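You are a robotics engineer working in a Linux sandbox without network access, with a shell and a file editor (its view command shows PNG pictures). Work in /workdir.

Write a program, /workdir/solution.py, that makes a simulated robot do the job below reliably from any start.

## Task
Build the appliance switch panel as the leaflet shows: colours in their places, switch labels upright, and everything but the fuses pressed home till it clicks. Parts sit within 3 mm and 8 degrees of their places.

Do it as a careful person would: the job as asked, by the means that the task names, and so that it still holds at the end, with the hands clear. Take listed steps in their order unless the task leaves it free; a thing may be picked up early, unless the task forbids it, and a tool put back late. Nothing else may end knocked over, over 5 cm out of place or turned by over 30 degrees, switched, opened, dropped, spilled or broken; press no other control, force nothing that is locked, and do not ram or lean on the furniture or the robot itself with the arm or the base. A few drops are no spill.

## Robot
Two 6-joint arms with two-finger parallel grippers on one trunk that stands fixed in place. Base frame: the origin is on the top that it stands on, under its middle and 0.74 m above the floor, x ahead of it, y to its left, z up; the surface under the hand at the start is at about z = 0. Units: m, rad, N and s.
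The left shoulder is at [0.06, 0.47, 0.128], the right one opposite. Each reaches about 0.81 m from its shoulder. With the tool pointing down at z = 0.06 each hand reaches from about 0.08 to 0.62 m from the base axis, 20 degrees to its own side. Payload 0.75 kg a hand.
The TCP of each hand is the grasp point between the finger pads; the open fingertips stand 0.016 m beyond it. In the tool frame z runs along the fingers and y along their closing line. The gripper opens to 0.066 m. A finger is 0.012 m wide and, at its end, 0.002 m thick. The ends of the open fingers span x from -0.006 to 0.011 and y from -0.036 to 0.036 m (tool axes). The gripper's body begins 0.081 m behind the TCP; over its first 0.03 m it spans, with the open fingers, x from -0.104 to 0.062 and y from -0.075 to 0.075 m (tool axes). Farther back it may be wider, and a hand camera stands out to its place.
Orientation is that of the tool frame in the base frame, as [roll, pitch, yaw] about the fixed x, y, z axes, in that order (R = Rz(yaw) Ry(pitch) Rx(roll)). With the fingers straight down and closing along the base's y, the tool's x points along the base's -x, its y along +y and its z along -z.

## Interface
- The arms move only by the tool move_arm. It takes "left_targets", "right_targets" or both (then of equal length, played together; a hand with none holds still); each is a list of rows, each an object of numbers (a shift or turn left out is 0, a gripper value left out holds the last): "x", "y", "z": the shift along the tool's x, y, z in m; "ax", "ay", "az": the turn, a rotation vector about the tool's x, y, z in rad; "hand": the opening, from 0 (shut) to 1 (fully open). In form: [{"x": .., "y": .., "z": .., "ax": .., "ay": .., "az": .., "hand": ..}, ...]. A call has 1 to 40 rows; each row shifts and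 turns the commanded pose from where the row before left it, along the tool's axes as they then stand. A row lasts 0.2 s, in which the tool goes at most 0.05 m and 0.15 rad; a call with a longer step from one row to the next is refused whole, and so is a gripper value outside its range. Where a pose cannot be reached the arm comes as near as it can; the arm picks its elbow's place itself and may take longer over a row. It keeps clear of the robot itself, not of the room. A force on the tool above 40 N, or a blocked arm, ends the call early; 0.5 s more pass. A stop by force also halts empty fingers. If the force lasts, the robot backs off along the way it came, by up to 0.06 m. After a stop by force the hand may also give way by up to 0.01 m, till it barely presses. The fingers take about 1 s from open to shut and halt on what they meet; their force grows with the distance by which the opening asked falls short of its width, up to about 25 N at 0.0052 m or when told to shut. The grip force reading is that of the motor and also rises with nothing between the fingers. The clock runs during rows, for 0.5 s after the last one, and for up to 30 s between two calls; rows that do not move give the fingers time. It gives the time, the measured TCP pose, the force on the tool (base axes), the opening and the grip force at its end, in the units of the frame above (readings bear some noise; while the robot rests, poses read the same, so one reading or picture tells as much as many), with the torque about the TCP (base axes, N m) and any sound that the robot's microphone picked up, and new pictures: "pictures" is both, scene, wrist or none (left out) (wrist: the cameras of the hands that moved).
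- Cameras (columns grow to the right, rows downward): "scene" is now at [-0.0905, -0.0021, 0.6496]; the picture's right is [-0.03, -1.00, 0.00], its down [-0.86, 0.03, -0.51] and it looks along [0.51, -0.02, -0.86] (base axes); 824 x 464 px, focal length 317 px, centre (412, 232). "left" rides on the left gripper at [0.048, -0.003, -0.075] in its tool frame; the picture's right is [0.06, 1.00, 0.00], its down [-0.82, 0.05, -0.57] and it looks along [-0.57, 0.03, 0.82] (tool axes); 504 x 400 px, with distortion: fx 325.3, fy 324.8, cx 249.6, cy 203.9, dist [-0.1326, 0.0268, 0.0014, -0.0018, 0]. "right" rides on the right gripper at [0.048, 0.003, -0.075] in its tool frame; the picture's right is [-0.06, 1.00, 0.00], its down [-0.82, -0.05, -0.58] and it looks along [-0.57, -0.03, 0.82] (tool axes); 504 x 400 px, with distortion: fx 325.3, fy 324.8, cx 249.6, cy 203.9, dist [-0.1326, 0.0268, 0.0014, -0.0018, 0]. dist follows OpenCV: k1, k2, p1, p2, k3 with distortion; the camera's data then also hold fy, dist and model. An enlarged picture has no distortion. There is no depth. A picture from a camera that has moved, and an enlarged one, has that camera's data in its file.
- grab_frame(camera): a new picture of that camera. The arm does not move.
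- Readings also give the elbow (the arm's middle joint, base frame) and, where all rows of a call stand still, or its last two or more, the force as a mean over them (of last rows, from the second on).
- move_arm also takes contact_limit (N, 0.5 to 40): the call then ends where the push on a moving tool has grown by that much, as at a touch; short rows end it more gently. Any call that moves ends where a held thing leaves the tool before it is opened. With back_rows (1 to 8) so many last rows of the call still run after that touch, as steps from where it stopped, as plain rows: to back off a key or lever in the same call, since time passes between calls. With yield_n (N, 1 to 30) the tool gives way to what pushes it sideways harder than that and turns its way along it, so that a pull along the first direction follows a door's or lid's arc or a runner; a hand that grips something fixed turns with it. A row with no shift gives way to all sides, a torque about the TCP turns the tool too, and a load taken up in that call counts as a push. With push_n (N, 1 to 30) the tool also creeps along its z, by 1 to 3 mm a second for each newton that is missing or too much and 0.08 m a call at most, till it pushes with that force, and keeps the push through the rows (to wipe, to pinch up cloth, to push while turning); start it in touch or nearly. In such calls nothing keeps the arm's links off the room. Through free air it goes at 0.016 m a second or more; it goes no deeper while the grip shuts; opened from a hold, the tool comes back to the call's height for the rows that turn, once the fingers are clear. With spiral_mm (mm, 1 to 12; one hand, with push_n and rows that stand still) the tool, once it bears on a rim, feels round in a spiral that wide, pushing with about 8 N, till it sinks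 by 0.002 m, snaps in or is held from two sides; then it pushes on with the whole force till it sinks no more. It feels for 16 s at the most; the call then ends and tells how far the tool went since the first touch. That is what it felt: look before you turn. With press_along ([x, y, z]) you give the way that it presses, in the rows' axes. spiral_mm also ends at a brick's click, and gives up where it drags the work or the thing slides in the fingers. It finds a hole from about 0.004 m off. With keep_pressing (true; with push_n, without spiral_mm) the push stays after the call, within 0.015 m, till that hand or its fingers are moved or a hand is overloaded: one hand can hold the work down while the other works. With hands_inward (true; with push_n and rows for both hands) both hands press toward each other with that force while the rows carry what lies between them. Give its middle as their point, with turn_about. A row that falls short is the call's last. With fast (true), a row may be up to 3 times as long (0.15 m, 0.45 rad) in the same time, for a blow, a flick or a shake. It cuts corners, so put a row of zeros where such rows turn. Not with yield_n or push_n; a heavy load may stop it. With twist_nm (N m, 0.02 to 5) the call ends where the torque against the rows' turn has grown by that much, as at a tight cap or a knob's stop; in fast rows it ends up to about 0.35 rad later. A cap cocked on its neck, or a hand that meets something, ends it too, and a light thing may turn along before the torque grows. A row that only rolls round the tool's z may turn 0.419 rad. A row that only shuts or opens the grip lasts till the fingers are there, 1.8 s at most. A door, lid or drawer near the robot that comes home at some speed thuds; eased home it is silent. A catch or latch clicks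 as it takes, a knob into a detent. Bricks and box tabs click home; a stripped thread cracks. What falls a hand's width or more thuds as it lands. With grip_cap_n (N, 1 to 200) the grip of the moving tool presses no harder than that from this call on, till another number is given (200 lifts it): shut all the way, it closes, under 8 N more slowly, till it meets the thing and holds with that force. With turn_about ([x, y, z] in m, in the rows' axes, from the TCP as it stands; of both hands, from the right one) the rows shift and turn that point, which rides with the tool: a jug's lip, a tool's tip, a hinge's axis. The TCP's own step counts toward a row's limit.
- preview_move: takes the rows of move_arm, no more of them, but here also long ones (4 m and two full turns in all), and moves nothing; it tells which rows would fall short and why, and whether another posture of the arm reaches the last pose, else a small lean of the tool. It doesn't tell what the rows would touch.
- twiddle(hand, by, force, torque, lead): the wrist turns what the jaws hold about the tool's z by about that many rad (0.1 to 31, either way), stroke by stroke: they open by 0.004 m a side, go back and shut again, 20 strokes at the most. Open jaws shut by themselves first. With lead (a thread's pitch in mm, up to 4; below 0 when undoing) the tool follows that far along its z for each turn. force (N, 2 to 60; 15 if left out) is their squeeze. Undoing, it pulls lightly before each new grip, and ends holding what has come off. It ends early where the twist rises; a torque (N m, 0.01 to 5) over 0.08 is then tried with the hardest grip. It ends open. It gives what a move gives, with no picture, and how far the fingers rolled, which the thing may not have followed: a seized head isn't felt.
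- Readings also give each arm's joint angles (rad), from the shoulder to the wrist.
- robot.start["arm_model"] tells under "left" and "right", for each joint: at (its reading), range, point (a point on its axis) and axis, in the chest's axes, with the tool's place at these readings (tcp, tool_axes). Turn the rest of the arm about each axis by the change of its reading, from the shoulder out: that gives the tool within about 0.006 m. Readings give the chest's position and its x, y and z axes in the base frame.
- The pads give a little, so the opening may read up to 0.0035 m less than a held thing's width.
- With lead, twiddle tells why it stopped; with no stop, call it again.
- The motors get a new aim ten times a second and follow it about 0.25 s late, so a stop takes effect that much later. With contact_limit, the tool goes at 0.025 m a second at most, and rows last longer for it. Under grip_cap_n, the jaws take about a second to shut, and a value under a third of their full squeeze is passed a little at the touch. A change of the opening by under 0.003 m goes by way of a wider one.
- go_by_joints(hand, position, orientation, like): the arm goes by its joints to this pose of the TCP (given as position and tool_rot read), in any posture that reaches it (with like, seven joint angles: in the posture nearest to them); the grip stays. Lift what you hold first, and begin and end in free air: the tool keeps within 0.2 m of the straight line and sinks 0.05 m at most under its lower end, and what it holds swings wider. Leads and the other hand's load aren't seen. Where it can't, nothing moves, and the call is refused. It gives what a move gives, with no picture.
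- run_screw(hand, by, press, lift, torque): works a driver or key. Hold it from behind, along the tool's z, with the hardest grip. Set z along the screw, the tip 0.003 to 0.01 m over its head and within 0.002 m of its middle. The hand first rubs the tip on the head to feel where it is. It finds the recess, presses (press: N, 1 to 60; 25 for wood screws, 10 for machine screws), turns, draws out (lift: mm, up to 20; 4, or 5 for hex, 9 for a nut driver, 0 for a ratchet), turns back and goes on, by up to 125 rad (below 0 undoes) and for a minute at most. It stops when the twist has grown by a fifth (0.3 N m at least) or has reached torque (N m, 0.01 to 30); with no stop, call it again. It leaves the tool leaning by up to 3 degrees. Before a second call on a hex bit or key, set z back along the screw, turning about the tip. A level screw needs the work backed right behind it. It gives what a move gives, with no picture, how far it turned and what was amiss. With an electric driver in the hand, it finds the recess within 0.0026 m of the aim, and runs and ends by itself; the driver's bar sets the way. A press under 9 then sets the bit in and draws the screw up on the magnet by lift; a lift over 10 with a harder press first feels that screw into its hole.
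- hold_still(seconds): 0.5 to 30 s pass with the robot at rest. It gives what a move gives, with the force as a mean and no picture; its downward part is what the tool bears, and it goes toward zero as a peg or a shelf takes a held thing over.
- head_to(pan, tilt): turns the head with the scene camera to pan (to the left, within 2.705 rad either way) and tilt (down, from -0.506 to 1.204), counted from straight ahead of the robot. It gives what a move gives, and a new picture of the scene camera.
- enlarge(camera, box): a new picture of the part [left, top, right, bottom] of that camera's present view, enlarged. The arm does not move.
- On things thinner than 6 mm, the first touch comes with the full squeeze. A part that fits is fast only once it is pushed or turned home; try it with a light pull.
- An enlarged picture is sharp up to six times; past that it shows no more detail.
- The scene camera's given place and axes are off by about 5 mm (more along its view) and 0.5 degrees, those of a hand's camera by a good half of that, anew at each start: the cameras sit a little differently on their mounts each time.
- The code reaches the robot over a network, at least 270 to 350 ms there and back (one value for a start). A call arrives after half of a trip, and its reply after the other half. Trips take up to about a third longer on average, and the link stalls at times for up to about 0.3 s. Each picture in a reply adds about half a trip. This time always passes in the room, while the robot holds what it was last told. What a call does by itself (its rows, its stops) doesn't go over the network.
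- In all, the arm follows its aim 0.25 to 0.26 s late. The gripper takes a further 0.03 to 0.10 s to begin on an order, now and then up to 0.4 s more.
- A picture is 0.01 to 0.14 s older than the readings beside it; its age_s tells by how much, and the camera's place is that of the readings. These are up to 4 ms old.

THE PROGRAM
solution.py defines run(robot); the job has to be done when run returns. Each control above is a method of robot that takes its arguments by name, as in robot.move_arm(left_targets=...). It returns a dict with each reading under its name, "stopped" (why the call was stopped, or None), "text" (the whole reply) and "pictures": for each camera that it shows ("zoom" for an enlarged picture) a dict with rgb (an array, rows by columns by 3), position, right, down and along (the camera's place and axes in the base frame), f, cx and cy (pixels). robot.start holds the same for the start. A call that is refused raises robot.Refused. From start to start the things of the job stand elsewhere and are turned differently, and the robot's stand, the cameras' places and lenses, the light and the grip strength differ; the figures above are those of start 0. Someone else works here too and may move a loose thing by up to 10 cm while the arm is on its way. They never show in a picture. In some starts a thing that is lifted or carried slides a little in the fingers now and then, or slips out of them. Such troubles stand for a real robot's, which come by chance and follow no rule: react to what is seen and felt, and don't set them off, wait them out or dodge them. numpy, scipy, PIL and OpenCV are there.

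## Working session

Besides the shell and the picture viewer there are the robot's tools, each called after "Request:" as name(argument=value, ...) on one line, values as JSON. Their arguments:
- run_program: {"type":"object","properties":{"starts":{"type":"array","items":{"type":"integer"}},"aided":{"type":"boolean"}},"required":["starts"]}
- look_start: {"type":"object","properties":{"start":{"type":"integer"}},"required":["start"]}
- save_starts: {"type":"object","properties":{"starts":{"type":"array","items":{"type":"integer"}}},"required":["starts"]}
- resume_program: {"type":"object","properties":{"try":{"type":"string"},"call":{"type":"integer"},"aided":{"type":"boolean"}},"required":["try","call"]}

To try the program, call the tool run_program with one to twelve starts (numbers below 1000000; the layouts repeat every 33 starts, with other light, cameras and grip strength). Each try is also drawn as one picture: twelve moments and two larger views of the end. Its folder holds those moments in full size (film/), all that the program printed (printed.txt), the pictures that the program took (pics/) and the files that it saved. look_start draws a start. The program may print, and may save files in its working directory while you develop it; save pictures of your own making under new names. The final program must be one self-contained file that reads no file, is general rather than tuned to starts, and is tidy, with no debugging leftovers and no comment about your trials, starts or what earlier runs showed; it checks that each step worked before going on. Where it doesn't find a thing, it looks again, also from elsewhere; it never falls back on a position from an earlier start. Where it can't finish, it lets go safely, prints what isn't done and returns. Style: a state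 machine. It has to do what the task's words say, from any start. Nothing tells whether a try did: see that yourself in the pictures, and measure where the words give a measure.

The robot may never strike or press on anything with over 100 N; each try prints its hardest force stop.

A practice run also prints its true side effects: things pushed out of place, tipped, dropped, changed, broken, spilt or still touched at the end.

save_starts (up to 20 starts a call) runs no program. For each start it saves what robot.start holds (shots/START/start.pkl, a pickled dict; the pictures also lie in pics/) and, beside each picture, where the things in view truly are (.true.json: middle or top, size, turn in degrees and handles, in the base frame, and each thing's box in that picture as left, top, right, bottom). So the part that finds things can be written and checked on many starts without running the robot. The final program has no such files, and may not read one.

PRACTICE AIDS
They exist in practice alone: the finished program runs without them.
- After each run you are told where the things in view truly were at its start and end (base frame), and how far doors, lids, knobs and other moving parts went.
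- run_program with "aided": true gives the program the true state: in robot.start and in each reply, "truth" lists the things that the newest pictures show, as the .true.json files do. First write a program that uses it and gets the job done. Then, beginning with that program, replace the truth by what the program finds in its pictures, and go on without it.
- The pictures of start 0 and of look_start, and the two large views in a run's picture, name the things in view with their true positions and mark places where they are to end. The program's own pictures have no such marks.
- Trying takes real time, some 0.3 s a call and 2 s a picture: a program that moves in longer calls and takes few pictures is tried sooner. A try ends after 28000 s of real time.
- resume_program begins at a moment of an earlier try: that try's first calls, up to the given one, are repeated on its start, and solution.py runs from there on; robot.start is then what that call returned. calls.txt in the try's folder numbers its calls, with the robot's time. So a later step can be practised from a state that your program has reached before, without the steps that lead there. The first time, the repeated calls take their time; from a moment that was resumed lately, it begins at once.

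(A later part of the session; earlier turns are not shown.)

```bash
cd /workdir; cat src/d_parts.py src/f_finder.py
```

```text
# ---------------------------------------------------------------- the kit and its surroundings, in mm

SLOTS = (45, 15, -15, -45)
ROW = 37
DECK = 52
RACK_TOP = 14
RIM = ((0, 1), (1, 0))


def housing_shape():
    """The origin is the middle of the deck."""
    shape = Shape(3.0)
    shape.rect((0, 0, 0), (142, 176), RIM)
    shape.box((142, 176), -41, 0)
    shape.rect((0, 0, -41), (180, 220), RIM, weight=0.5)
    shape.box((180, 220), -DECK, -41)
    shape.box((22, 16), -36, -14, at=(0, -95))
    for x in (-ROW, ROW):
        shape.rect((x, 0, 0), (36, 120), bright=1)
    for y in SLOTS:
        shape.rect((0, y, 0), (9.2, 27.2), bright=-1, weight=2)
    shape.spacing = 1.5
    for x, y, width in ((ROW, 68, 8), (ROW, -68, 5.4), (9 - ROW, 68, 5.4), (9 - ROW, -68, 8)):
        shape.tier(width, 0, 11, None, 1.5, weight=0.3, at=(x, y))
    return shape


def yoke_shape(fused):
    shape = Shape(2.0)
    shape.tier((46, 150), 0, 8)
    for y in SLOTS:
        if fused:
            shape.ring((0, y, 8), 18.2)
        else:
            shape.rect((0, y, 8), (32.6, 20.6))
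        shape.rect((-21.1, y, 8), (3.6, 22))
    for y in (68, -68):
        shape.ring((0 if fused else 9, y, 8), 8.7 if (y > 0) == fused else 6.2)
    return shape


def cover_shape(fused):
    shape = Shape(2.0)
    shape.tier((52, 156), 0, 13)
    for y in SLOTS:
        if fused:
            shape.ring((0, y, 13), 22.6, bright=1)
        else:
            shape.rect((0, y, 13), (32.9, 23.1), bright=1)
    return shape


def barrel_shape():
    shape = Shape(1.0)
    shape.tier(18, 0, 22, 1.3, None)
    shape.tier(26, 22, 24, 0.4, 0.4)
    shape.tier(21, 24, 36, None, 0.8)
    shape.tier(16, 36, 41, None, 0.75)
    shape.ring((0, 0, 40.2), 10.8, ((-0.7, 0.7), (-0.7, 0.7)), bright=1)
    shape.ring((0, 0, 41), 12.4, ((0, 1), (-0.7, 0.7)))
    return shape


def switch_shape():
    """The white bar on the rocker lies toward +x."""
    shape = Shape(1.0)
    shape.tier((32.1, 20), 0, 22, 0.5, None)
    shape.tier((38, 25), 22, 24)
    shape.tier((32.2, 22.1), 24, 35, None, 0.6)
    rocker = pose((0, 0, 38.1), turn(-EY * 5.7 * DEG))
    shape.rect(rocker[:3, 3], (26.2, 17), RIM, rot=rocker[:3, :3])
    shape.rect(carry(rocker, EX * 9.6), (4, 15), bright=-1, weight=2, rot=rocker[:3, :3])
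    shape.solid(carry(rocker, list(product((-13.1, 13.1), (-8.5, 8.5), (0, -6)))))
    return shape


def fuse_shape():
    shape = Shape(0.8)
    shape.tier(10, 0, 7.3, 0.85, None, weight=0.5)
    shape.tier(10, 7.3, 31, None, None)
    shape.tier(10, 31, 38, None, 0.85)
    for z in (7.3, 31):
        shape.ring((0, 0, z), 10, ((1, 0), (1, 0)))
    return shape


def cap_shape():
    shape = Shape(1.0)
    shape.tier(22, 0, 20, 0.0, 1.0)
    return shape


def fuse_rack_shape():
    shape = Shape(2.0)
    shape.tier((28, 168), 0, 19)
    for y in (-63, -21, 21, 63):
        shape.ring((0, y, 19), 10.7, bright=1)
    return shape


def yoke_rack_shape():
    shape = Shape(2.0)
    shape.box((150, 104), 0, 5)
    for y in (-30, 30):
        shape.box((150, 12), 0, RACK_TOP - 0.5, at=(0, y))
    return shape


def leaflet_shape():
    """The origin is the middle of the leaflet's lower edge; it leans toward +x."""
    shape, slope = Shape(8.0), turn(-EY * 58 * DEG)
    shape.rect(slope @ EX * 153, (306, 425), bright=-1, rot=slope)
    shape.solid([(x, y, z) for x, z in ((0, 0), (162.2, 259.5), (170, 259.5), (170, 0)) for y in (-212.5, 212.5)])
    return shape


def block_shape(size, low, high):
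    shape = Shape(1e3)
    shape.tier(size, low, high, None, None)
    return shape


def finger_shape(opening):
    """The outline of the fingertips in the tool's frame; opening in m."""
    shape = Shape(0.8)
    for sign in (1, -1):
        front, back, outer, flank, heel = (np.array([x, sign * (opening / MM / 2 + y), z]) for x, y, z in (
            (8.67, -0.13, 16), (-1.22, -0.2, 16), (8.67, 1.5, 16), (13.09, 12.05, -7), (-12.83, 3.03, -16.2)))
        shape.line(front, back, EX, EX, bright=EZ, count=12)
        shape.line(front, outer, EX, EX, bright=EZ, count=3)
        shape.line(outer, flank, EX, EX, bright=EZ, count=24)
        shape.line(back, heel, EX, EX, bright=-EX, count=24)
    return shape


def jaw_shape(opening):
    """What the fingers and their carriages hide, in the tool's frame; opening in m."""
    shape, half = Shape(1.0), opening / MM / 2
    sections = (((8.7, -1.2), (-0.1, 1.5), 16), ((23.3, -28.6), (7.4, 36.4), -60))
    for sign in (1, -1):
        shape.solid([(x, sign * (half + y), z) for xs, ys, z in sections for x in xs for y in ys])
        shape.box((44, 80), -70, -37, at=(-1, sign * (half + 45)))
    return shape


def hand_points(opening):
    """Points on the outside of the hand in the tool's frame: those of the fingers, then those of the body."""
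    fingers = []
    for z in (16, 10, 3, -5, -14, -24, -36, -50, -64):
        back, front = np.interp(-z, (-16, 16, 50), (-4, -14, -26)), np.interp(-z, (-16, 16, 50), (10, 16, 24))
        outer = np.interp(-z, (-16, 7, 30), (2, 12.5, 20))
        fingers += [(x, sign * (opening / MM / 2 + y), z) for sign in (1, -1) for y in (0, outer)
                    for x in np.linspace(back, front, 4)]
    body = list(product((-25, 25), np.linspace(-75, 75, 7), (-81, -111)))
    body += product((38, 62), (-12, 12), (-66, -88))
    body += product((-104, -80, -55), (-24, 24), (-100, -150))
    body += product((-32, 32), (-36, 36), (-135, -170, -200, -235))
    return np.array(fingers) * MM, np.array(body) * MM
# ---------------------------------------------------------------- finding loose parts in a picture

TINTS = {"table": (0, 0), "plain": (-0.19, 0.28), "blue": (-0.61, 0.73), "green": (-0.85, -0.27),
         "yellow": (0.0, -1.0), "orange": (0.58, -0.58), "red": (0.9, 0.07), "brown": (0.19, -0.1)}
TINT = {name: index for index, name in enumerate(TINTS)}
BENCH = np.array([(-0.03, -0.70), (0.76, 0.58)])
GOOD = 0.6


def on_bench(points):
    return ((points[..., :2] > BENCH[0]) & (points[..., :2] < BENCH[1])).all(-1)


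def rest_poses(kind, fallen):
    """The ways in which a part may lie with its middle over the origin."""
    if fallen:
        return []
    return [np.eye(4)] + ([pose(EZ * RACK_TOP * MM)] if kind in YOKES else [])


class Finder:
    """Finds parts in one view by their colour against the table's, and by their edges."""

    def __init__(self, view, fixtures, hiding=()):
        self.view, self.blockers = view, [(shape, frame, 1 * MM) for shape, frame in hiding]
        width, height = view.size
        grid = np.mgrid[0:height + 8:8, 0:width + 8:8][::-1].transpose(1, 2, 0)
        bench = on_bench(view.on_level(grid.reshape(-1, 2), 0.0)).reshape(grid.shape[:2])
        self.hidden = view.outline(hiding, 2)
        self.free = bench.repeat(8, 0).repeat(8, 1)[:height, :width] & ~view.outline(fixtures, 3) & ~grown(self.hidden, 1)
        logs = np.log(view.soft + 6)
        sample = logs[::3, ::3][self.free[::3, ::3]] if self.free[::3, ::3].sum() > 300 else logs.reshape(-1, 3)
        self.light = logs[..., 1] - np.median(sample[:, 1])
        self.chroma = logs[..., ::2] - logs[..., 1:2] - np.median(sample[:, ::2] - sample[:, 1:2], axis=0)
        self.tint = np.argmin([((self.chroma - np.float32(tint)) ** 2).sum(2) for tint in TINTS.values()], axis=0)
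        self.tint[(self.tint == TINT["table"]) & (self.light < -1.1)] = TINT["plain"]
        self.tint[(self.tint == TINT["brown"]) & (self.light > -0.15)] = TINT["table"]

    def visible(self, part):
        """The share of a part that this view should show."""
        points = carry(part.frame, part.kind.corners)
        pixels = self.view.project(points)
        inside = self.view.inside(pixels) & ((points - self.view.eye) @ self.view.frame[:3, 2] > 0.02)
        u, v = pixels[inside].astype(int).T
        return (~self.hidden[v, u]).sum() / len(points)

    def fuse_colour(self, frame):
        axis = carry(frame, np.outer(np.linspace(10, 28, 19) * MM, EZ))
        sight = unit(self.view.eye - axis[0])
        facing = unit(sight - frame[:3, 2] * (sight @ frame[:3, 2]))
        side = np.cross(frame[:3, 2], facing)
        pixels = self.view.project(np.vstack([axis + (4.5 * facing + k * side) * MM for k in (-2, 0, 2)]))
        u, v = np.round(pixels[self.view.inside(pixels)]).astype(int).T
        u, v = u[~self.hidden[v, u]], v[~self.hidden[v, u]]
        if len(u) < 9:
            return None
        darker = self.light[v, u] <= np.percentile(self.light[v, u], 60)
        red, blue = np.median(self.chroma[v, u][darker], axis=0)
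        return "red" if red > 0.45 else "black" if blue - red > 0.1 else "brown"

    def judge(self, kind, colour, fit, view, window):
        """A part for this fit, scored by its edges and by how well its colour fills its outline."""
        inside = view.outline([(kind.shape, fit.frame)])
        seen = ~self.hidden[window]
        core, halo = grown(inside, -1) & seen, grown(inside, 4) & ~grown(inside, 2) & seen & self.free[window]
        if core.sum() < 12 or fit.count < 12:
            return Part(kind, colour, fit.frame)
        match, light = self.tint[window] == TINT.get(colour, TINT["plain"]), self.light[window]
        if kind is FUSE:
            match = (self.tint[window] == TINT["plain"]) & (light > -0.5)
        elif kind is CAP:
            match = match & (light < -0.2)
        elif kind.long:
            match = match & ((light > 0.15) == (kind in COVERS))
        wanted = 0.15 if kind is FUSE else 0.45 if kind.long else 0.7
        fill, spill = min(match[core].mean() / wanted, 1), match[halo].sum() / (halo.sum() + 10)
        colour = self.fuse_colour(fit.frame) if kind is FUSE else colour
        return Part(kind, colour, fit.frame, fit.share * fill * (1 - 0.7 * spill))

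    def fit(self, kind, colour, starts, reach, lift=1 * MM, tip=0.3 * DEG):
        """The best part near these frames; reach, lift and tip tell how far off they may be."""
        middle = carry(starts[0], kind.centre)
        scale = self.view.scale(middle)
        view, window = self.view.crop(self.view.project(middle)[0], (norm(kind.size) * 0.7 + reach) * scale + 12)
        tried = sorted(((*slide(view, kind.shape, start, self.blockers, max(reach * scale, 4)), start)
                        for start in starts), key=lambda t: -t[0])
        parts = []
        for _, slid, start in tried[:3]:
            middle = carry(start, kind.centre)
            frame = shifted(start, view.on_level(view.project(carry(slid, kind.centre)), middle[2])[0] - middle)
            fit = refine([view], kind.shape, frame, belief((0.02, 0.02, lift), (tip, tip, 10 * DEG)), None, self.blockers)
            parts.append(self.judge(kind, colour, fit, view, window))
        return max(parts, key=lambda part: part.score)

    def claim(self, part):
        self.free &= ~self.view.outline([(part.kind.shape, part.frame)], 3)

    def blobs(self):
        """Patches that aren't table and aren't accounted for, the largest first: area, tint and pixels."""
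        found = []
        for name in list(TINTS)[1:]:
            mask = grown(grown((self.tint == TINT[name]) & self.free, -1), 1)
            count, labels, stats, middles = cv2.connectedComponentsWithStats(mask.astype(np.uint8))
            for k in range(1, count):
                left, top, width, height, size = stats[k]
                area = size / self.view.scale(self.view.on_level(middles[k], 0.02)[0]) ** 2 / MM ** 2
                if area > 25:
                    rows, columns = np.nonzero(labels[top:top + height, left:left + width] == k)
                    found.append((area, name, np.column_stack([columns + left, rows + top])))
        return sorted(found, key=lambda blob: -blob[0])

    def clutter(self):
        """Blocks that stand for the larger blobs which no part explains."""
        blocks = []
        for area, tint, pixels in self.blobs():
            if area > 250 and tint != "brown":
                height = min(1.1 * math.sqrt(area), 70)
                middle, size, yaw = cv2.minAreaRect(np.float32(self.view.on_level(pixels, height / 2 * MM)[:, :2] / MM))
                if min(size) > 9:
                    blocks.append((block_shape(size, 0, height), flat_pose(*np.array(middle) * MM, 0, yaw * DEG)))
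        return blocks

    def explain(self, area, tint, pixels, wanted, fallen):
        """The best of the wanted parts for a blob."""
        if tint in CIRCUITS:
            options = [(SWITCH, tint), (BARREL, tint)] if area > 150 else []
        else:
            options = [(FUSE, None)] if area < 1200 else []
            options += [(CAP, "black")] if 100 < area < 3000 and tint == "plain" else []
            options += [(kind, "grey" if kind in YOKES else "white") for kind in YOKES + COVERS
                        if 1500 < area < 25000 and tint == "plain"]
        parts = []
        for kind, colour in options:
            if not any(count > 0 and k is kind and colour in (c, None) for (k, c), count in wanted.items()):
                continue
            for rest in rest_poses(kind, fallen):
                spots = self.view.on_level(pixels, carry(rest, kind.centre)[2])
                x, y, _ = spots.mean(0)
                reach = np.ptp(spots, axis=0).max() * 0.25 + (16 if kind is FUSE else 6) * MM
                yaws = kind.turns(5 * DEG if kind.long else 15 * DEG) if lean(rest) < 0.1 else np.arange(24) * 15 * DEG
                parts.append(self.fit(kind, colour, [flat_pose(x, y, 0, yaw) @ rest for yaw in yaws], reach))
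        return max(parts, key=lambda part: part.score, default=None)

    def find(self, known, wanted):
        """The known parts that are still there or out of view, and those of the wanted that are new."""
        parts = []
        for part in known:
            visible = self.visible(part)
            seen = self.fit(part.kind, part.colour, [part.frame], 8 * MM) if visible > 0.3 else None
            if seen and seen.score > GOOD - 0.1 and visible > 0.7:
                part.frame, part.score = seen.frame, seen.score
            elif visible > 0.7:
                continue
            parts.append(part)
            self.claim(part)
        wanted = wanted - Counter((part.kind, part.colour) for part in parts)
        for fallen in (False, False, True):
            for area, tint, pixels in self.blobs():
                if self.free[pixels[:, 1], pixels[:, 0]].mean() > 0.9:
                    part = self.explain(area, tint, pixels, wanted, fallen)
                    if part and part.score > GOOD and all(norm(part.middle() - p.middle()) > 9 * MM for p in parts):
                        parts.append(part)
                        wanted[part.kind, part.colour] -= 1
                        self.claim(part)
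        return parts
```

```bash
cd /workdir; cat src/h_station.py src/i_plan.py
```

```text
# ---------------------------------------------------------------- looking and moving about

CLEAR = 0.155
ARM_NOISE = np.linalg.inv(belief(0.6 * MM, 0.15 * DEG))
LENS_NOISE = np.linalg.inv(belief(0.2 * MM, 0.15 * DEG))
JOINT_LOW = np.array([-2.9, -1.6, 0.56, -1.3, 0.25, -2.85])
JOINT_HIGH = np.array([2.9, 1.15, 2.9, 1.3, 2.05, 2.85])


def joints_for(arm, tool):
    """The joints for a tool frame, if they keep well within their ranges."""
    joints = solve_joints(arm.shoulder, tool)
    return joints if joints is not None and ((joints > JOINT_LOW) & (joints < JOINT_HIGH)).all() else None


def viewpoint(arm, target, yaw, tilt, distance, angle=25 * DEG):
    """The tool frame that shows the target from that far, at this angle off the fingers' direction."""
    rot = tool_rot(yaw, tilt)
    return pose(target - rot @ (arm.mount[:3, 3] + distance * np.array([-math.sin(angle), 0, math.cos(angle)])), rot)


def raised(arm, tool, height):
    """The tool frame lifted to this height, and drawn toward the shoulder where the arm is too short for that."""
    out = shifted(tool, EZ * max(height - tool[2, 3], 0))
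    inward = unit((arm.shoulder - tool[:3, 3]) * (1, 1, 0))
    while norm(out[:3, 3] - HAND * out[:3, 2] - arm.shoulder) > 0.597:
        out = shifted(out, 3 * MM * inward)
    return out


def pixel_reach(view, frame, trust):
    """How far in the picture a frame this well known may lie from where it is expected."""
    spread = np.linalg.inv(trust)[:3, :3]
    side = view.frame[:3, :2]
    return 3 * math.sqrt(np.trace(side.T @ spread @ side) / 2) * view.focal[0] / norm(frame[:3, 3] - view.eye)


def clearance(points, things, limit=30 * MM):
    """How far each point, in an array of any shape, lies from the table and the things."""
    flat = points.reshape(-1, 3)
    out = np.minimum(flat[:, 2] + 3 * MM, limit)
    for shape, frame in things:
        radius = np.linalg.norm(np.vstack(shape.corners), axis=1).max() + limit
        near = np.flatnonzero((np.abs(flat[:, 0] - frame[0, 3]) < radius) & (np.abs(flat[:, 1] - frame[1, 3]) < radius))
        out[near] = np.minimum(out[near], shape.distance(carry(inverse(frame), flat[near]), limit))
    return out.reshape(points.shape[:-1])


def hand_room(tools, opening, things, lifts=(0,)):
    """For each tool frame, lifted by each of the lifts, the least clearance of the fingers and of the body."""
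    tools = np.array(tools).reshape(-1, 4, 4)
    rooms = []
    for points in hand_points(opening):
        placed = points @ tools[:, :3, :3].transpose(0, 2, 1) + tools[:, None, :3, 3]
        rooms.append(np.min([clearance(placed + EZ * lift, things).min(1) for lift in lifts], axis=0))
    return rooms


def spot_shape(view, shape, starts, height):
    """Looks for a fixed thing that stands level at this height, near any of the starts."""
    tried = sorted((slide(view, shape, start, (), 24) for start in starts), key=lambda t: -t[0])
    fits = []
    for _, frame in tried[:6]:
        x, y, z = view.on_level(view.project(frame[:3, 3]), height)[0]
        fits.append(search([view], shape, flat_pose(x, y, z, heading(frame)), belief((0.02, 0.02, 0.003), (0.004, 0.01, 0.1)),
                           8, rolls=np.arange(-3, 4, 3) * DEG, keep=1))
    return max(fits, key=lambda fit: fit.share)


class Station:
    """Both arms, the cameras, the panel as far as it is built and what lies round it."""

    def __init__(self, robot):
        self.link = Link(robot)
        self.calibration = Calibration()
        self.arms = [Arm(self.link, self.calibration, side) for side in SIDES]
        self.panel = housing_shape()
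        self.fixtures, self.parts, self.clutter = {}, [], []
        self.overview = None

    def housing(self):
        return self.calibration.housing()

    def fixed_things(self):
        return [(self.panel, self.housing()), *MAST, *self.arms[0].foot(), *self.arms[1].foot()]

    def obstacles(self, without=None):
        return (self.fixed_things() + list(self.fixtures.values()) + self.clutter
                + [(part.kind.shape, part.frame) for part in self.parts if part is not without])

    # moving

    def route(self, arm, goal, pace=0.04):
        """Up, across and down to the goal."""
        start = arm.tool()
        rises = [raised(arm, frame, min(frame[2, 3] + 0.05, CLEAR)) for frame in (start, goal)]
        stops = [start, raised(arm, start, CLEAR), raised(arm, goal, CLEAR), goal]
        for k, rise, end in ((3, rises[1], stops[2]), (1, rises[0], stops[1])):
            if norm((end - rise)[:2, 3]) > 5 * MM:
                stops.insert(k, rise)
        frames = []
        for start, end in zip(stops, stops[1:]):
            if norm(gap(start, end)) > 1 * MM:
                frames += arm.glide(start, end, pace, around=min(start[2, 3], end[2, 3]) > CLEAR - 1 * MM)
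        return frames or [goal]

    def travel(self, arm, goal, pace=0.04, **options):
        for other in self.arms:
            if other is not arm:
                self.park(other)
        return arm.follow(self.route(arm, goal, pace), **options)

    def park(self, arm):
        yaw = math.copysign(35 * DEG, arm.shoulder[1])
        spot = pose(arm.shoulder + np.array([0.27 * math.cos(yaw), 0.27 * math.sin(yaw), 0.09]), tool_rot(yaw))
        for _ in range(3):
            if norm(gap(arm.tool(), spot)[:3]) > 0.04:
                arm.follow(self.route(arm, spot, 0.05))

    # calibrating

    def scene_view(self, picture):
        return View(picture, self.calibration.scene(camera_frame(picture)))

    def zoom(self, box):
        return self.link.call("enlarge", camera="scene", box=[float(edge) for edge in box])["pictures"]["zoom"]

    def find_housing(self, tilt):
        """Finds the housing with the scene camera, and learns from it how that camera sits."""
        cal = self.calibration
        self.overview = self.link.call("head_to", pan=0.0, tilt=tilt)["pictures"]["scene"]
        view = self.scene_view(self.overview)
        starts = [flat_pose(x, y, DECK * MM, yaw * DEG) for x in (0.2, 0.28, 0.36, 0.44)
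                  for y in np.arange(-0.24, 0.25, 0.08) for yaw in (-5, 0, 5)]
        rough = spot_shape(view, self.panel, starts, DECK * MM)
        if rough.share < 0.5:
            return False
        cal.state[36:38] = rough.frame[:2, 3]
        middle = view.project(rough.frame[:3, 3])[0]
        picture = self.zoom(np.r_[middle - view.size / 7, middle + view.size / 7])
        view, given = self.scene_view(picture), camera_frame(picture)
        frame, slopes, trust = cal.expect(
            lambda state: view.frame @ inverse(cal.scene(given, state)) @ cal.housing(state), LENS_NOISE)
        fit = search([view], self.panel, rough.frame, trust, 16)
        if fit.share > 0.6:
            cal.learn(frame, slopes, fit, LENS_NOISE)
        return fit.share > 0.6

    def find_fixtures(self):
        """Finds the leaflet and the fuse rack, which the hands must keep clear of."""
        view, (x, y, _) = self.scene_view(self.overview), self.housing()[:3, 3]
        for name, shape, xs, ys, yaws in (
                ("leaflet", leaflet_shape(), (0.15, 0.25, 0.35, 0.45), np.arange(-0.3, 0.31, 0.1), (-6, -3, 0, 3, 6)),
                ("fuse rack", fuse_rack_shape(), (0.02, 0.1, 0.18), (-0.3, -0.23), (0,))):
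            fit = spot_shape(view, shape, [flat_pose(x + a, y + b, 0, c * DEG) for a, b, c in product(xs, ys, yaws)], 0.0)
            if fit.share > 0.5:
                self.fixtures[name] = (shape, flat_pose(*fit.frame[:2, 3], 0, heading(fit.frame)))

    def see_fingers(self, arm, view):
        """Learns from the fingertips in a view how the camera sits on the hand."""
        cal = self.calibration
        frame, slopes, trust = cal.expect(lambda state: view.frame @ inverse(cal.mount(arm, state)), LENS_NOISE)
        reach, shape = pixel_reach(view, frame, trust), finger_shape(arm.opening())
        fit = search([view], shape, frame, trust, max(reach, 6), depths=np.arange(-14, 15, 2) * MM if reach > 12 else (0,))
        if fit.share > 0.6:
            cal.learn(frame, slopes, fit, LENS_NOISE)
        return fit.share > 0.6

    def see_panel(self, arm, view, hiding=()):
        """Finds the panel in a hand's view and learns from it; returns its frame as the arm now reckons, or None."""
        cal, joints = self.calibration, arm.joints()
        frame, slopes, trust = cal.expect(lambda state: view.frame @ inverse(
            cal.tool(arm, joints, state) @ cal.mount(arm, state)) @ cal.housing(state), ARM_NOISE)
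        reach = pixel_reach(view, frame, trust)
        blockers, wide = [(*thing, 1 * MM) for thing in (arm.jaws(), *hiding)], reach > 16
        fit = search([view], self.panel, frame, trust / 4, max(reach, 8), blockers, keep=3 if wide else 1,
                     rolls=np.arange(-4, 5, 2) * DEG if wide else (0,), depths=(-12 * MM, 0, 12 * MM) if wide else (0,))
        if fit.share < 0.55:
            return None
        seen = inverse(view.frame) @ fit.frame
        cal.learn(frame, slopes, fit, ARM_NOISE)
        view.frame = arm.tool() @ cal.mount(arm)
        return view.frame @ seen

    def calibrate(self, arm):
        """Shows the hand's camera its fingers and the housing; tells whether it saw enough of both."""
        sign = -math.copysign(1, arm.shoulder[1])
        bare = pose(arm.shoulder + (0.27, 0, 0.02), tool_rot(0, -10 * DEG))
        fingers = sum(self.see_fingers(arm, self.travel(arm, bare, hand=opening, still=4, picture=True))
                      for opening in (0.055, 0.036, 0.016))
        panels = 0
        for yaw, tilt, distance in ((60, 10, 0.24), (90, 25, 0.19), (135, 10, 0.2), (90, -5, 0.2), (20, 5, 0.2),
                                    (-20, -5, 0.2), (60, 30, 0.2), (90, 10, 0.17)):
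            goal = raised(arm, viewpoint(arm, self.housing()[:3, 3], sign * yaw * DEG, tilt * DEG, distance), 0.11)
            if hand_room(goal, OPEN, self.obstacles())[1][0] > 25 * MM:
                panels += self.see_panel(arm, self.travel(arm, goal, hand=OPEN, still=1, picture=True)) is not None
        return fingers >= 2 and panels >= 3

    # surveying

    def bench_view(self):
        """The bench as the scene camera shows it, put together from enlarged pieces."""
        plain = self.scene_view(self.overview)
        width, height = plain.size
        rows = plain.project([(BENCH[1, 0], 0, 0.04), (BENCH[0, 0] + 0.02, 0, 0)])[:, 1]
        tall = min(max(np.ptp(rows) / 2, height / 3 + 1), height / 2)
        wide, zoom = tall * width / height, height / tall
        top = np.clip(rows.mean() - tall, 0, height - 2 * tall)
        whole = dict(self.overview, f=self.overview["f"] * zoom, cx=self.overview["cx"] * zoom,
                     cy=(self.overview["cy"] - top) * zoom, rgb=np.zeros((2 * height, round(width * zoom), 3), np.uint8))
        for upper, left in product((top, top + tall), np.linspace(0, width - wide, 3)):
            piece = self.zoom((left, upper, left + wide, upper + tall))
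            scale = whole["f"] / piece["f"]
            place = [(scale, 0, whole["cx"] - 0.5 - scale * (piece["cx"] - 0.5)),
                     (0, scale, whole["cy"] - 0.5 - scale * (piece["cy"] - 0.5))]
            size = whole["rgb"].shape[1::-1]
            covered = cv2.warpAffine(np.ones((height, width), np.uint8), np.array(place), size, flags=cv2.INTER_NEAREST)
            pasted = cv2.warpAffine(np.ascontiguousarray(piece["rgb"]), np.array(place), size, borderMode=cv2.BORDER_REPLICATE)
            whole["rgb"][covered > 0] = pasted[covered > 0]
        return self.scene_view(whole)

    def finder(self, view, hiding):
        return Finder(view, list(self.fixtures.values()), self.fixed_things() + hiding)

    def survey(self, wanted):
        """Looks over the bench with both arms out of the way."""
        for arm in self.arms:
            self.park(arm)
        finder = self.finder(self.bench_view(), self.arms[0].limbs() + self.arms[1].limbs())
        self.parts = finder.find(self.parts, wanted)
        racked = [part.middle() for part in self.parts if part.kind in YOKES and part.middle()[2] > RACK_TOP * MM]
        if racked and "yoke rack" not in self.fixtures:
            self.fixtures["yoke rack"] = (yoke_rack_shape(), flat_pose(*np.mean(racked, axis=0)[:2]))
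            finder.free &= ~finder.view.outline([self.fixtures["yoke rack"]], 3)
        self.clutter = finder.clutter()

    def hand_survey(self, arm, view, wanted):
        self.parts = self.finder(view, [arm.jaws()]).find(self.parts, wanted)
# ---------------------------------------------------------------- choosing arm and grip

TILTS = np.arange(-30, 41, 5) * DEG
RISE = 45 * MM
LET_GO = 2 * MM
RELAY_COST = 3.0


@dataclass(eq=False)
class Grip:
    """A way to hold a part: the tool's frame in the part's, the width there and what speaks against it."""

    tool: np.ndarray
    width: float
    cost: float


@dataclass(eq=False)
class Move:
    """One lift of a part from its frame to a goal, which is a step's slot or else a spot on the bench."""

    arm: Arm
    part: Part
    grip: Grip
    frame: np.ndarray
    opening: float
    goal: np.ndarray
    step: Step
    cost: float


def grips(kind):
    """The grips from above; round parts are turned by their twins."""
    found = []
    for side, width in enumerate(kind.widths):
        yaws = () if width is None else (90, -90) if kind.period > math.pi else (90,)
        for yaw, tilt, shift in product(yaws, TILTS, (0, -22, 22, -44, 44) if kind.long else (0,)):
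            rot = tool_rot((yaw - 90 * side) * DEG, tilt)
            depth = (kind.hold - kind.floor - 5 * abs(math.sin(tilt))) / math.cos(tilt)
            tool = pose((EZ * kind.hold + EY * shift) * MM - rot @ (TIP - EZ * depth * MM), rot)
            found.append(Grip(tool, width * MM, ((tilt / DEG - 5) / 24) ** 2 + (shift / 45) ** 2))
    return found


def strain(arm, tool):
    """What speaks against a tool frame for this arm: being stretched out or folded up."""
    joints = joints_for(arm, tool)
    if joints is None or joints_for(arm, shifted(tool, EZ * RISE)) is None:
        return math.inf
    return (max(0, 1.0 - joints[2]) / 0.4) ** 2 + (max(0, joints[2] - 2.5) / 0.4) ** 2 + 0.05 * joints[5] ** 2


def pose_costs(arm, tools, openings, things):
    """For each tool frame its cost with the best of the openings, and that opening."""
    costs = np.array([strain(arm, tool) for tool in tools])
    chosen, able = np.zeros(len(tools)), np.flatnonzero(np.isfinite(costs))
    if len(able):
        tightness = []
        for rank, opening in enumerate(openings):
            fingers, body = hand_room(np.array(tools)[able], opening, things, (0, RISE / 2))
            tight = 0.5 * rank + (np.maximum(0, 6 * MM - fingers) / (3 * MM)) ** 2 + ((30 * MM - body) / (15 * MM)) ** 2
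            tightness.append(np.where((fingers > 1.5 * MM) & (body > 6 * MM), tight, math.inf))
        costs[able] += np.min(tightness, axis=0)
        chosen[able] = np.array(openings)[np.argmin(tightness, axis=0)]
    return costs, chosen


class Planner:
    """Finds the cheapest way for a part into its slot, if need be by way of a spot on the bench."""

    def __init__(self, station):
        self.station, self.refused = station, []
        self.grips = {}

    def options(self, kind, frame, things, rooms):
        """For each arm and grip at this frame of a part: the cost, the twin of the frame to use and the opening."""
        ways = self.grips.setdefault(kind, grips(kind))
        twins, table = np.array([frame @ twin for twin in kind.twins()]), {}
        for arm, width in product(self.station.arms, {grip.width for grip in ways}):
            alike = [grip for grip in ways if grip.width == width]
            tools = [twin @ grip.tool for grip in alike for twin in twins]
            costs, openings = pose_costs(arm, tools, [min(width + room, OPEN) for room in rooms], things)
            for side, tool, penalty in self.refused:
                if side == arm.side:
                    costs += penalty * (np.abs(np.array(tools) - tool)[:, :3] < (0.3, 0.3, 0.3, 0.02)).all((1, 2))
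            for grip, row, opening in zip(alike, costs.reshape(len(alike), -1), openings.reshape(len(alike), -1)):
                if np.isfinite(row.min()):
                    table[arm, grip] = (row.min(), twins[row.argmin()], opening[row.argmin()])
        return table

    def refuse(self, arm, tool, penalty=math.inf):
        """Speaks against tool frames like this one from now on."""
        self.refused.append((arm.side, tool, min(penalty, 1e3)))

    def bench_options(self, part, frame):
        return self.options(part.kind, frame, self.station.obstacles(part), (15 * MM, 8 * MM))

    def slot_options(self, step):
        frame = shifted(self.station.housing() @ step.slot, EZ * LET_GO)
        table = self.options(step.kind, frame, self.station.obstacles(), (4 * MM,))
        return {key: value for key, value in table.items() if key[1].width == step.kind.widths[0] * MM}

    def spots(self, part):
        """Free frames for the part on the bench between the arms."""
        grid = np.array([(x, y, 4 * MM) for x in np.arange(0.1, 0.56, 0.015) for y in np.arange(-0.36, 0.37, 0.015)])
        things = self.station.obstacles(part)
        room = np.min([shape.distance(carry(inverse(frame), grid), 0.09) for shape, frame in things], axis=0)
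        far = np.max([np.linalg.norm((grid - arm.shoulder)[:, :2], axis=1) for arm in self.station.arms], axis=0)
        merit = np.where(room > min(part.kind.size[:2]) / 2 + 18 * MM, 2 * room - np.maximum(far, 0.55), -math.inf)
        outline = part.kind.corners[:, None] + np.linspace(0, 1, 9)[:, None] * (part.kind.corners * (0, -2, 0))[:, None]
        for _ in range(6):
            if np.isfinite(merit.max()):
                x, y, _ = best = grid[merit.argmax()]
                merit[np.linalg.norm(grid - best, axis=1) < 0.07] = -math.inf
                frames = [flat_pose(x, y, 0, yaw) for yaw in part.kind.turns(30 * DEG)]
                yield from (frame for frame in frames if all(
                    shape.distance(carry(inverse(place) @ frame, outline.reshape(-1, 3)), 0.02).min() > 12 * MM
                    for shape, place in things))

    def plan(self, part, step):
        """The first move of the cheapest way, or None."""
        def best(sources, targets, goal_step=None, extra=0.0):
            moves = [Move(arm, part, grip, *sources[arm, grip][1:], targets[arm, grip][1], goal_step,
                          grip.cost + sources[arm, grip][0] + targets[arm, grip][0] + extra)
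                     for arm, grip in sources if (arm, grip) in targets]
            return min(moves, key=lambda move: move.cost, default=None)

        here, there = self.bench_options(part, part.frame), self.slot_options(step)
        chosen = best(here, there, step)
        if not here or not there:
            return None
        least = sum(min(cost + key[1].cost for key, (cost, _, _) in table.items()) for table in (here, there))
        for frame in self.spots(part):
            if chosen and chosen.cost < least + RELAY_COST + 0.7:
                break
            between = self.bench_options(part, frame)
            second = best(between, there)
            first = best(here, between, None, second.cost + RELAY_COST) if second else None
            if first and (chosen is None or first.cost < chosen.cost):
                chosen = first
        return chosen if chosen and chosen.cost < 1e3 else None

    def aside(self, move):
        """A frame on the bench where the part in the hand can be set down, or None."""
        for frame in self.spots(move.part):
            option = self.bench_options(move.part, frame).get((move.arm, move.grip))
            if option and option[0] < 2:
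                return option[1]
        return None

    def lookout(self, spot):
        """An arm and a tool frame from which its camera sees a spot on the bench, or None."""
        station, ways = self.station, []
        around = carry(inverse(station.housing()), spot + np.array(list(product((-0.015, 0.02), (-0.04, 0.04), (0.005,)))))
        for arm, yaw, tilt in product(station.arms, np.arange(0, 360, 30) * DEG, (-25 * DEG, -10 * DEG, 10 * DEG, 30 * DEG)):
            tool = viewpoint(arm, spot, yaw, tilt, 0.26, 20 * DEG)
            joints = joints_for(arm, tool)
            if joints is not None and tool[2, 3] > 0.1:
                eye = carry(inverse(station.housing()), (tool @ arm.mount)[:3, 3])
                cost = 5 * station.panel.hides(eye, around, 0).mean() + abs(tilt) + abs(joints[2] - 1.7) + 0.2 * abs(joints[5])
                ways.append((cost, arm, tool))
        for _, arm, tool in sorted(ways, key=lambda way: way[0]):
            if min(room[0] for room in hand_room(tool, OPEN, station.obstacles())) > 20 * MM:
                return arm, tool
        return None
```

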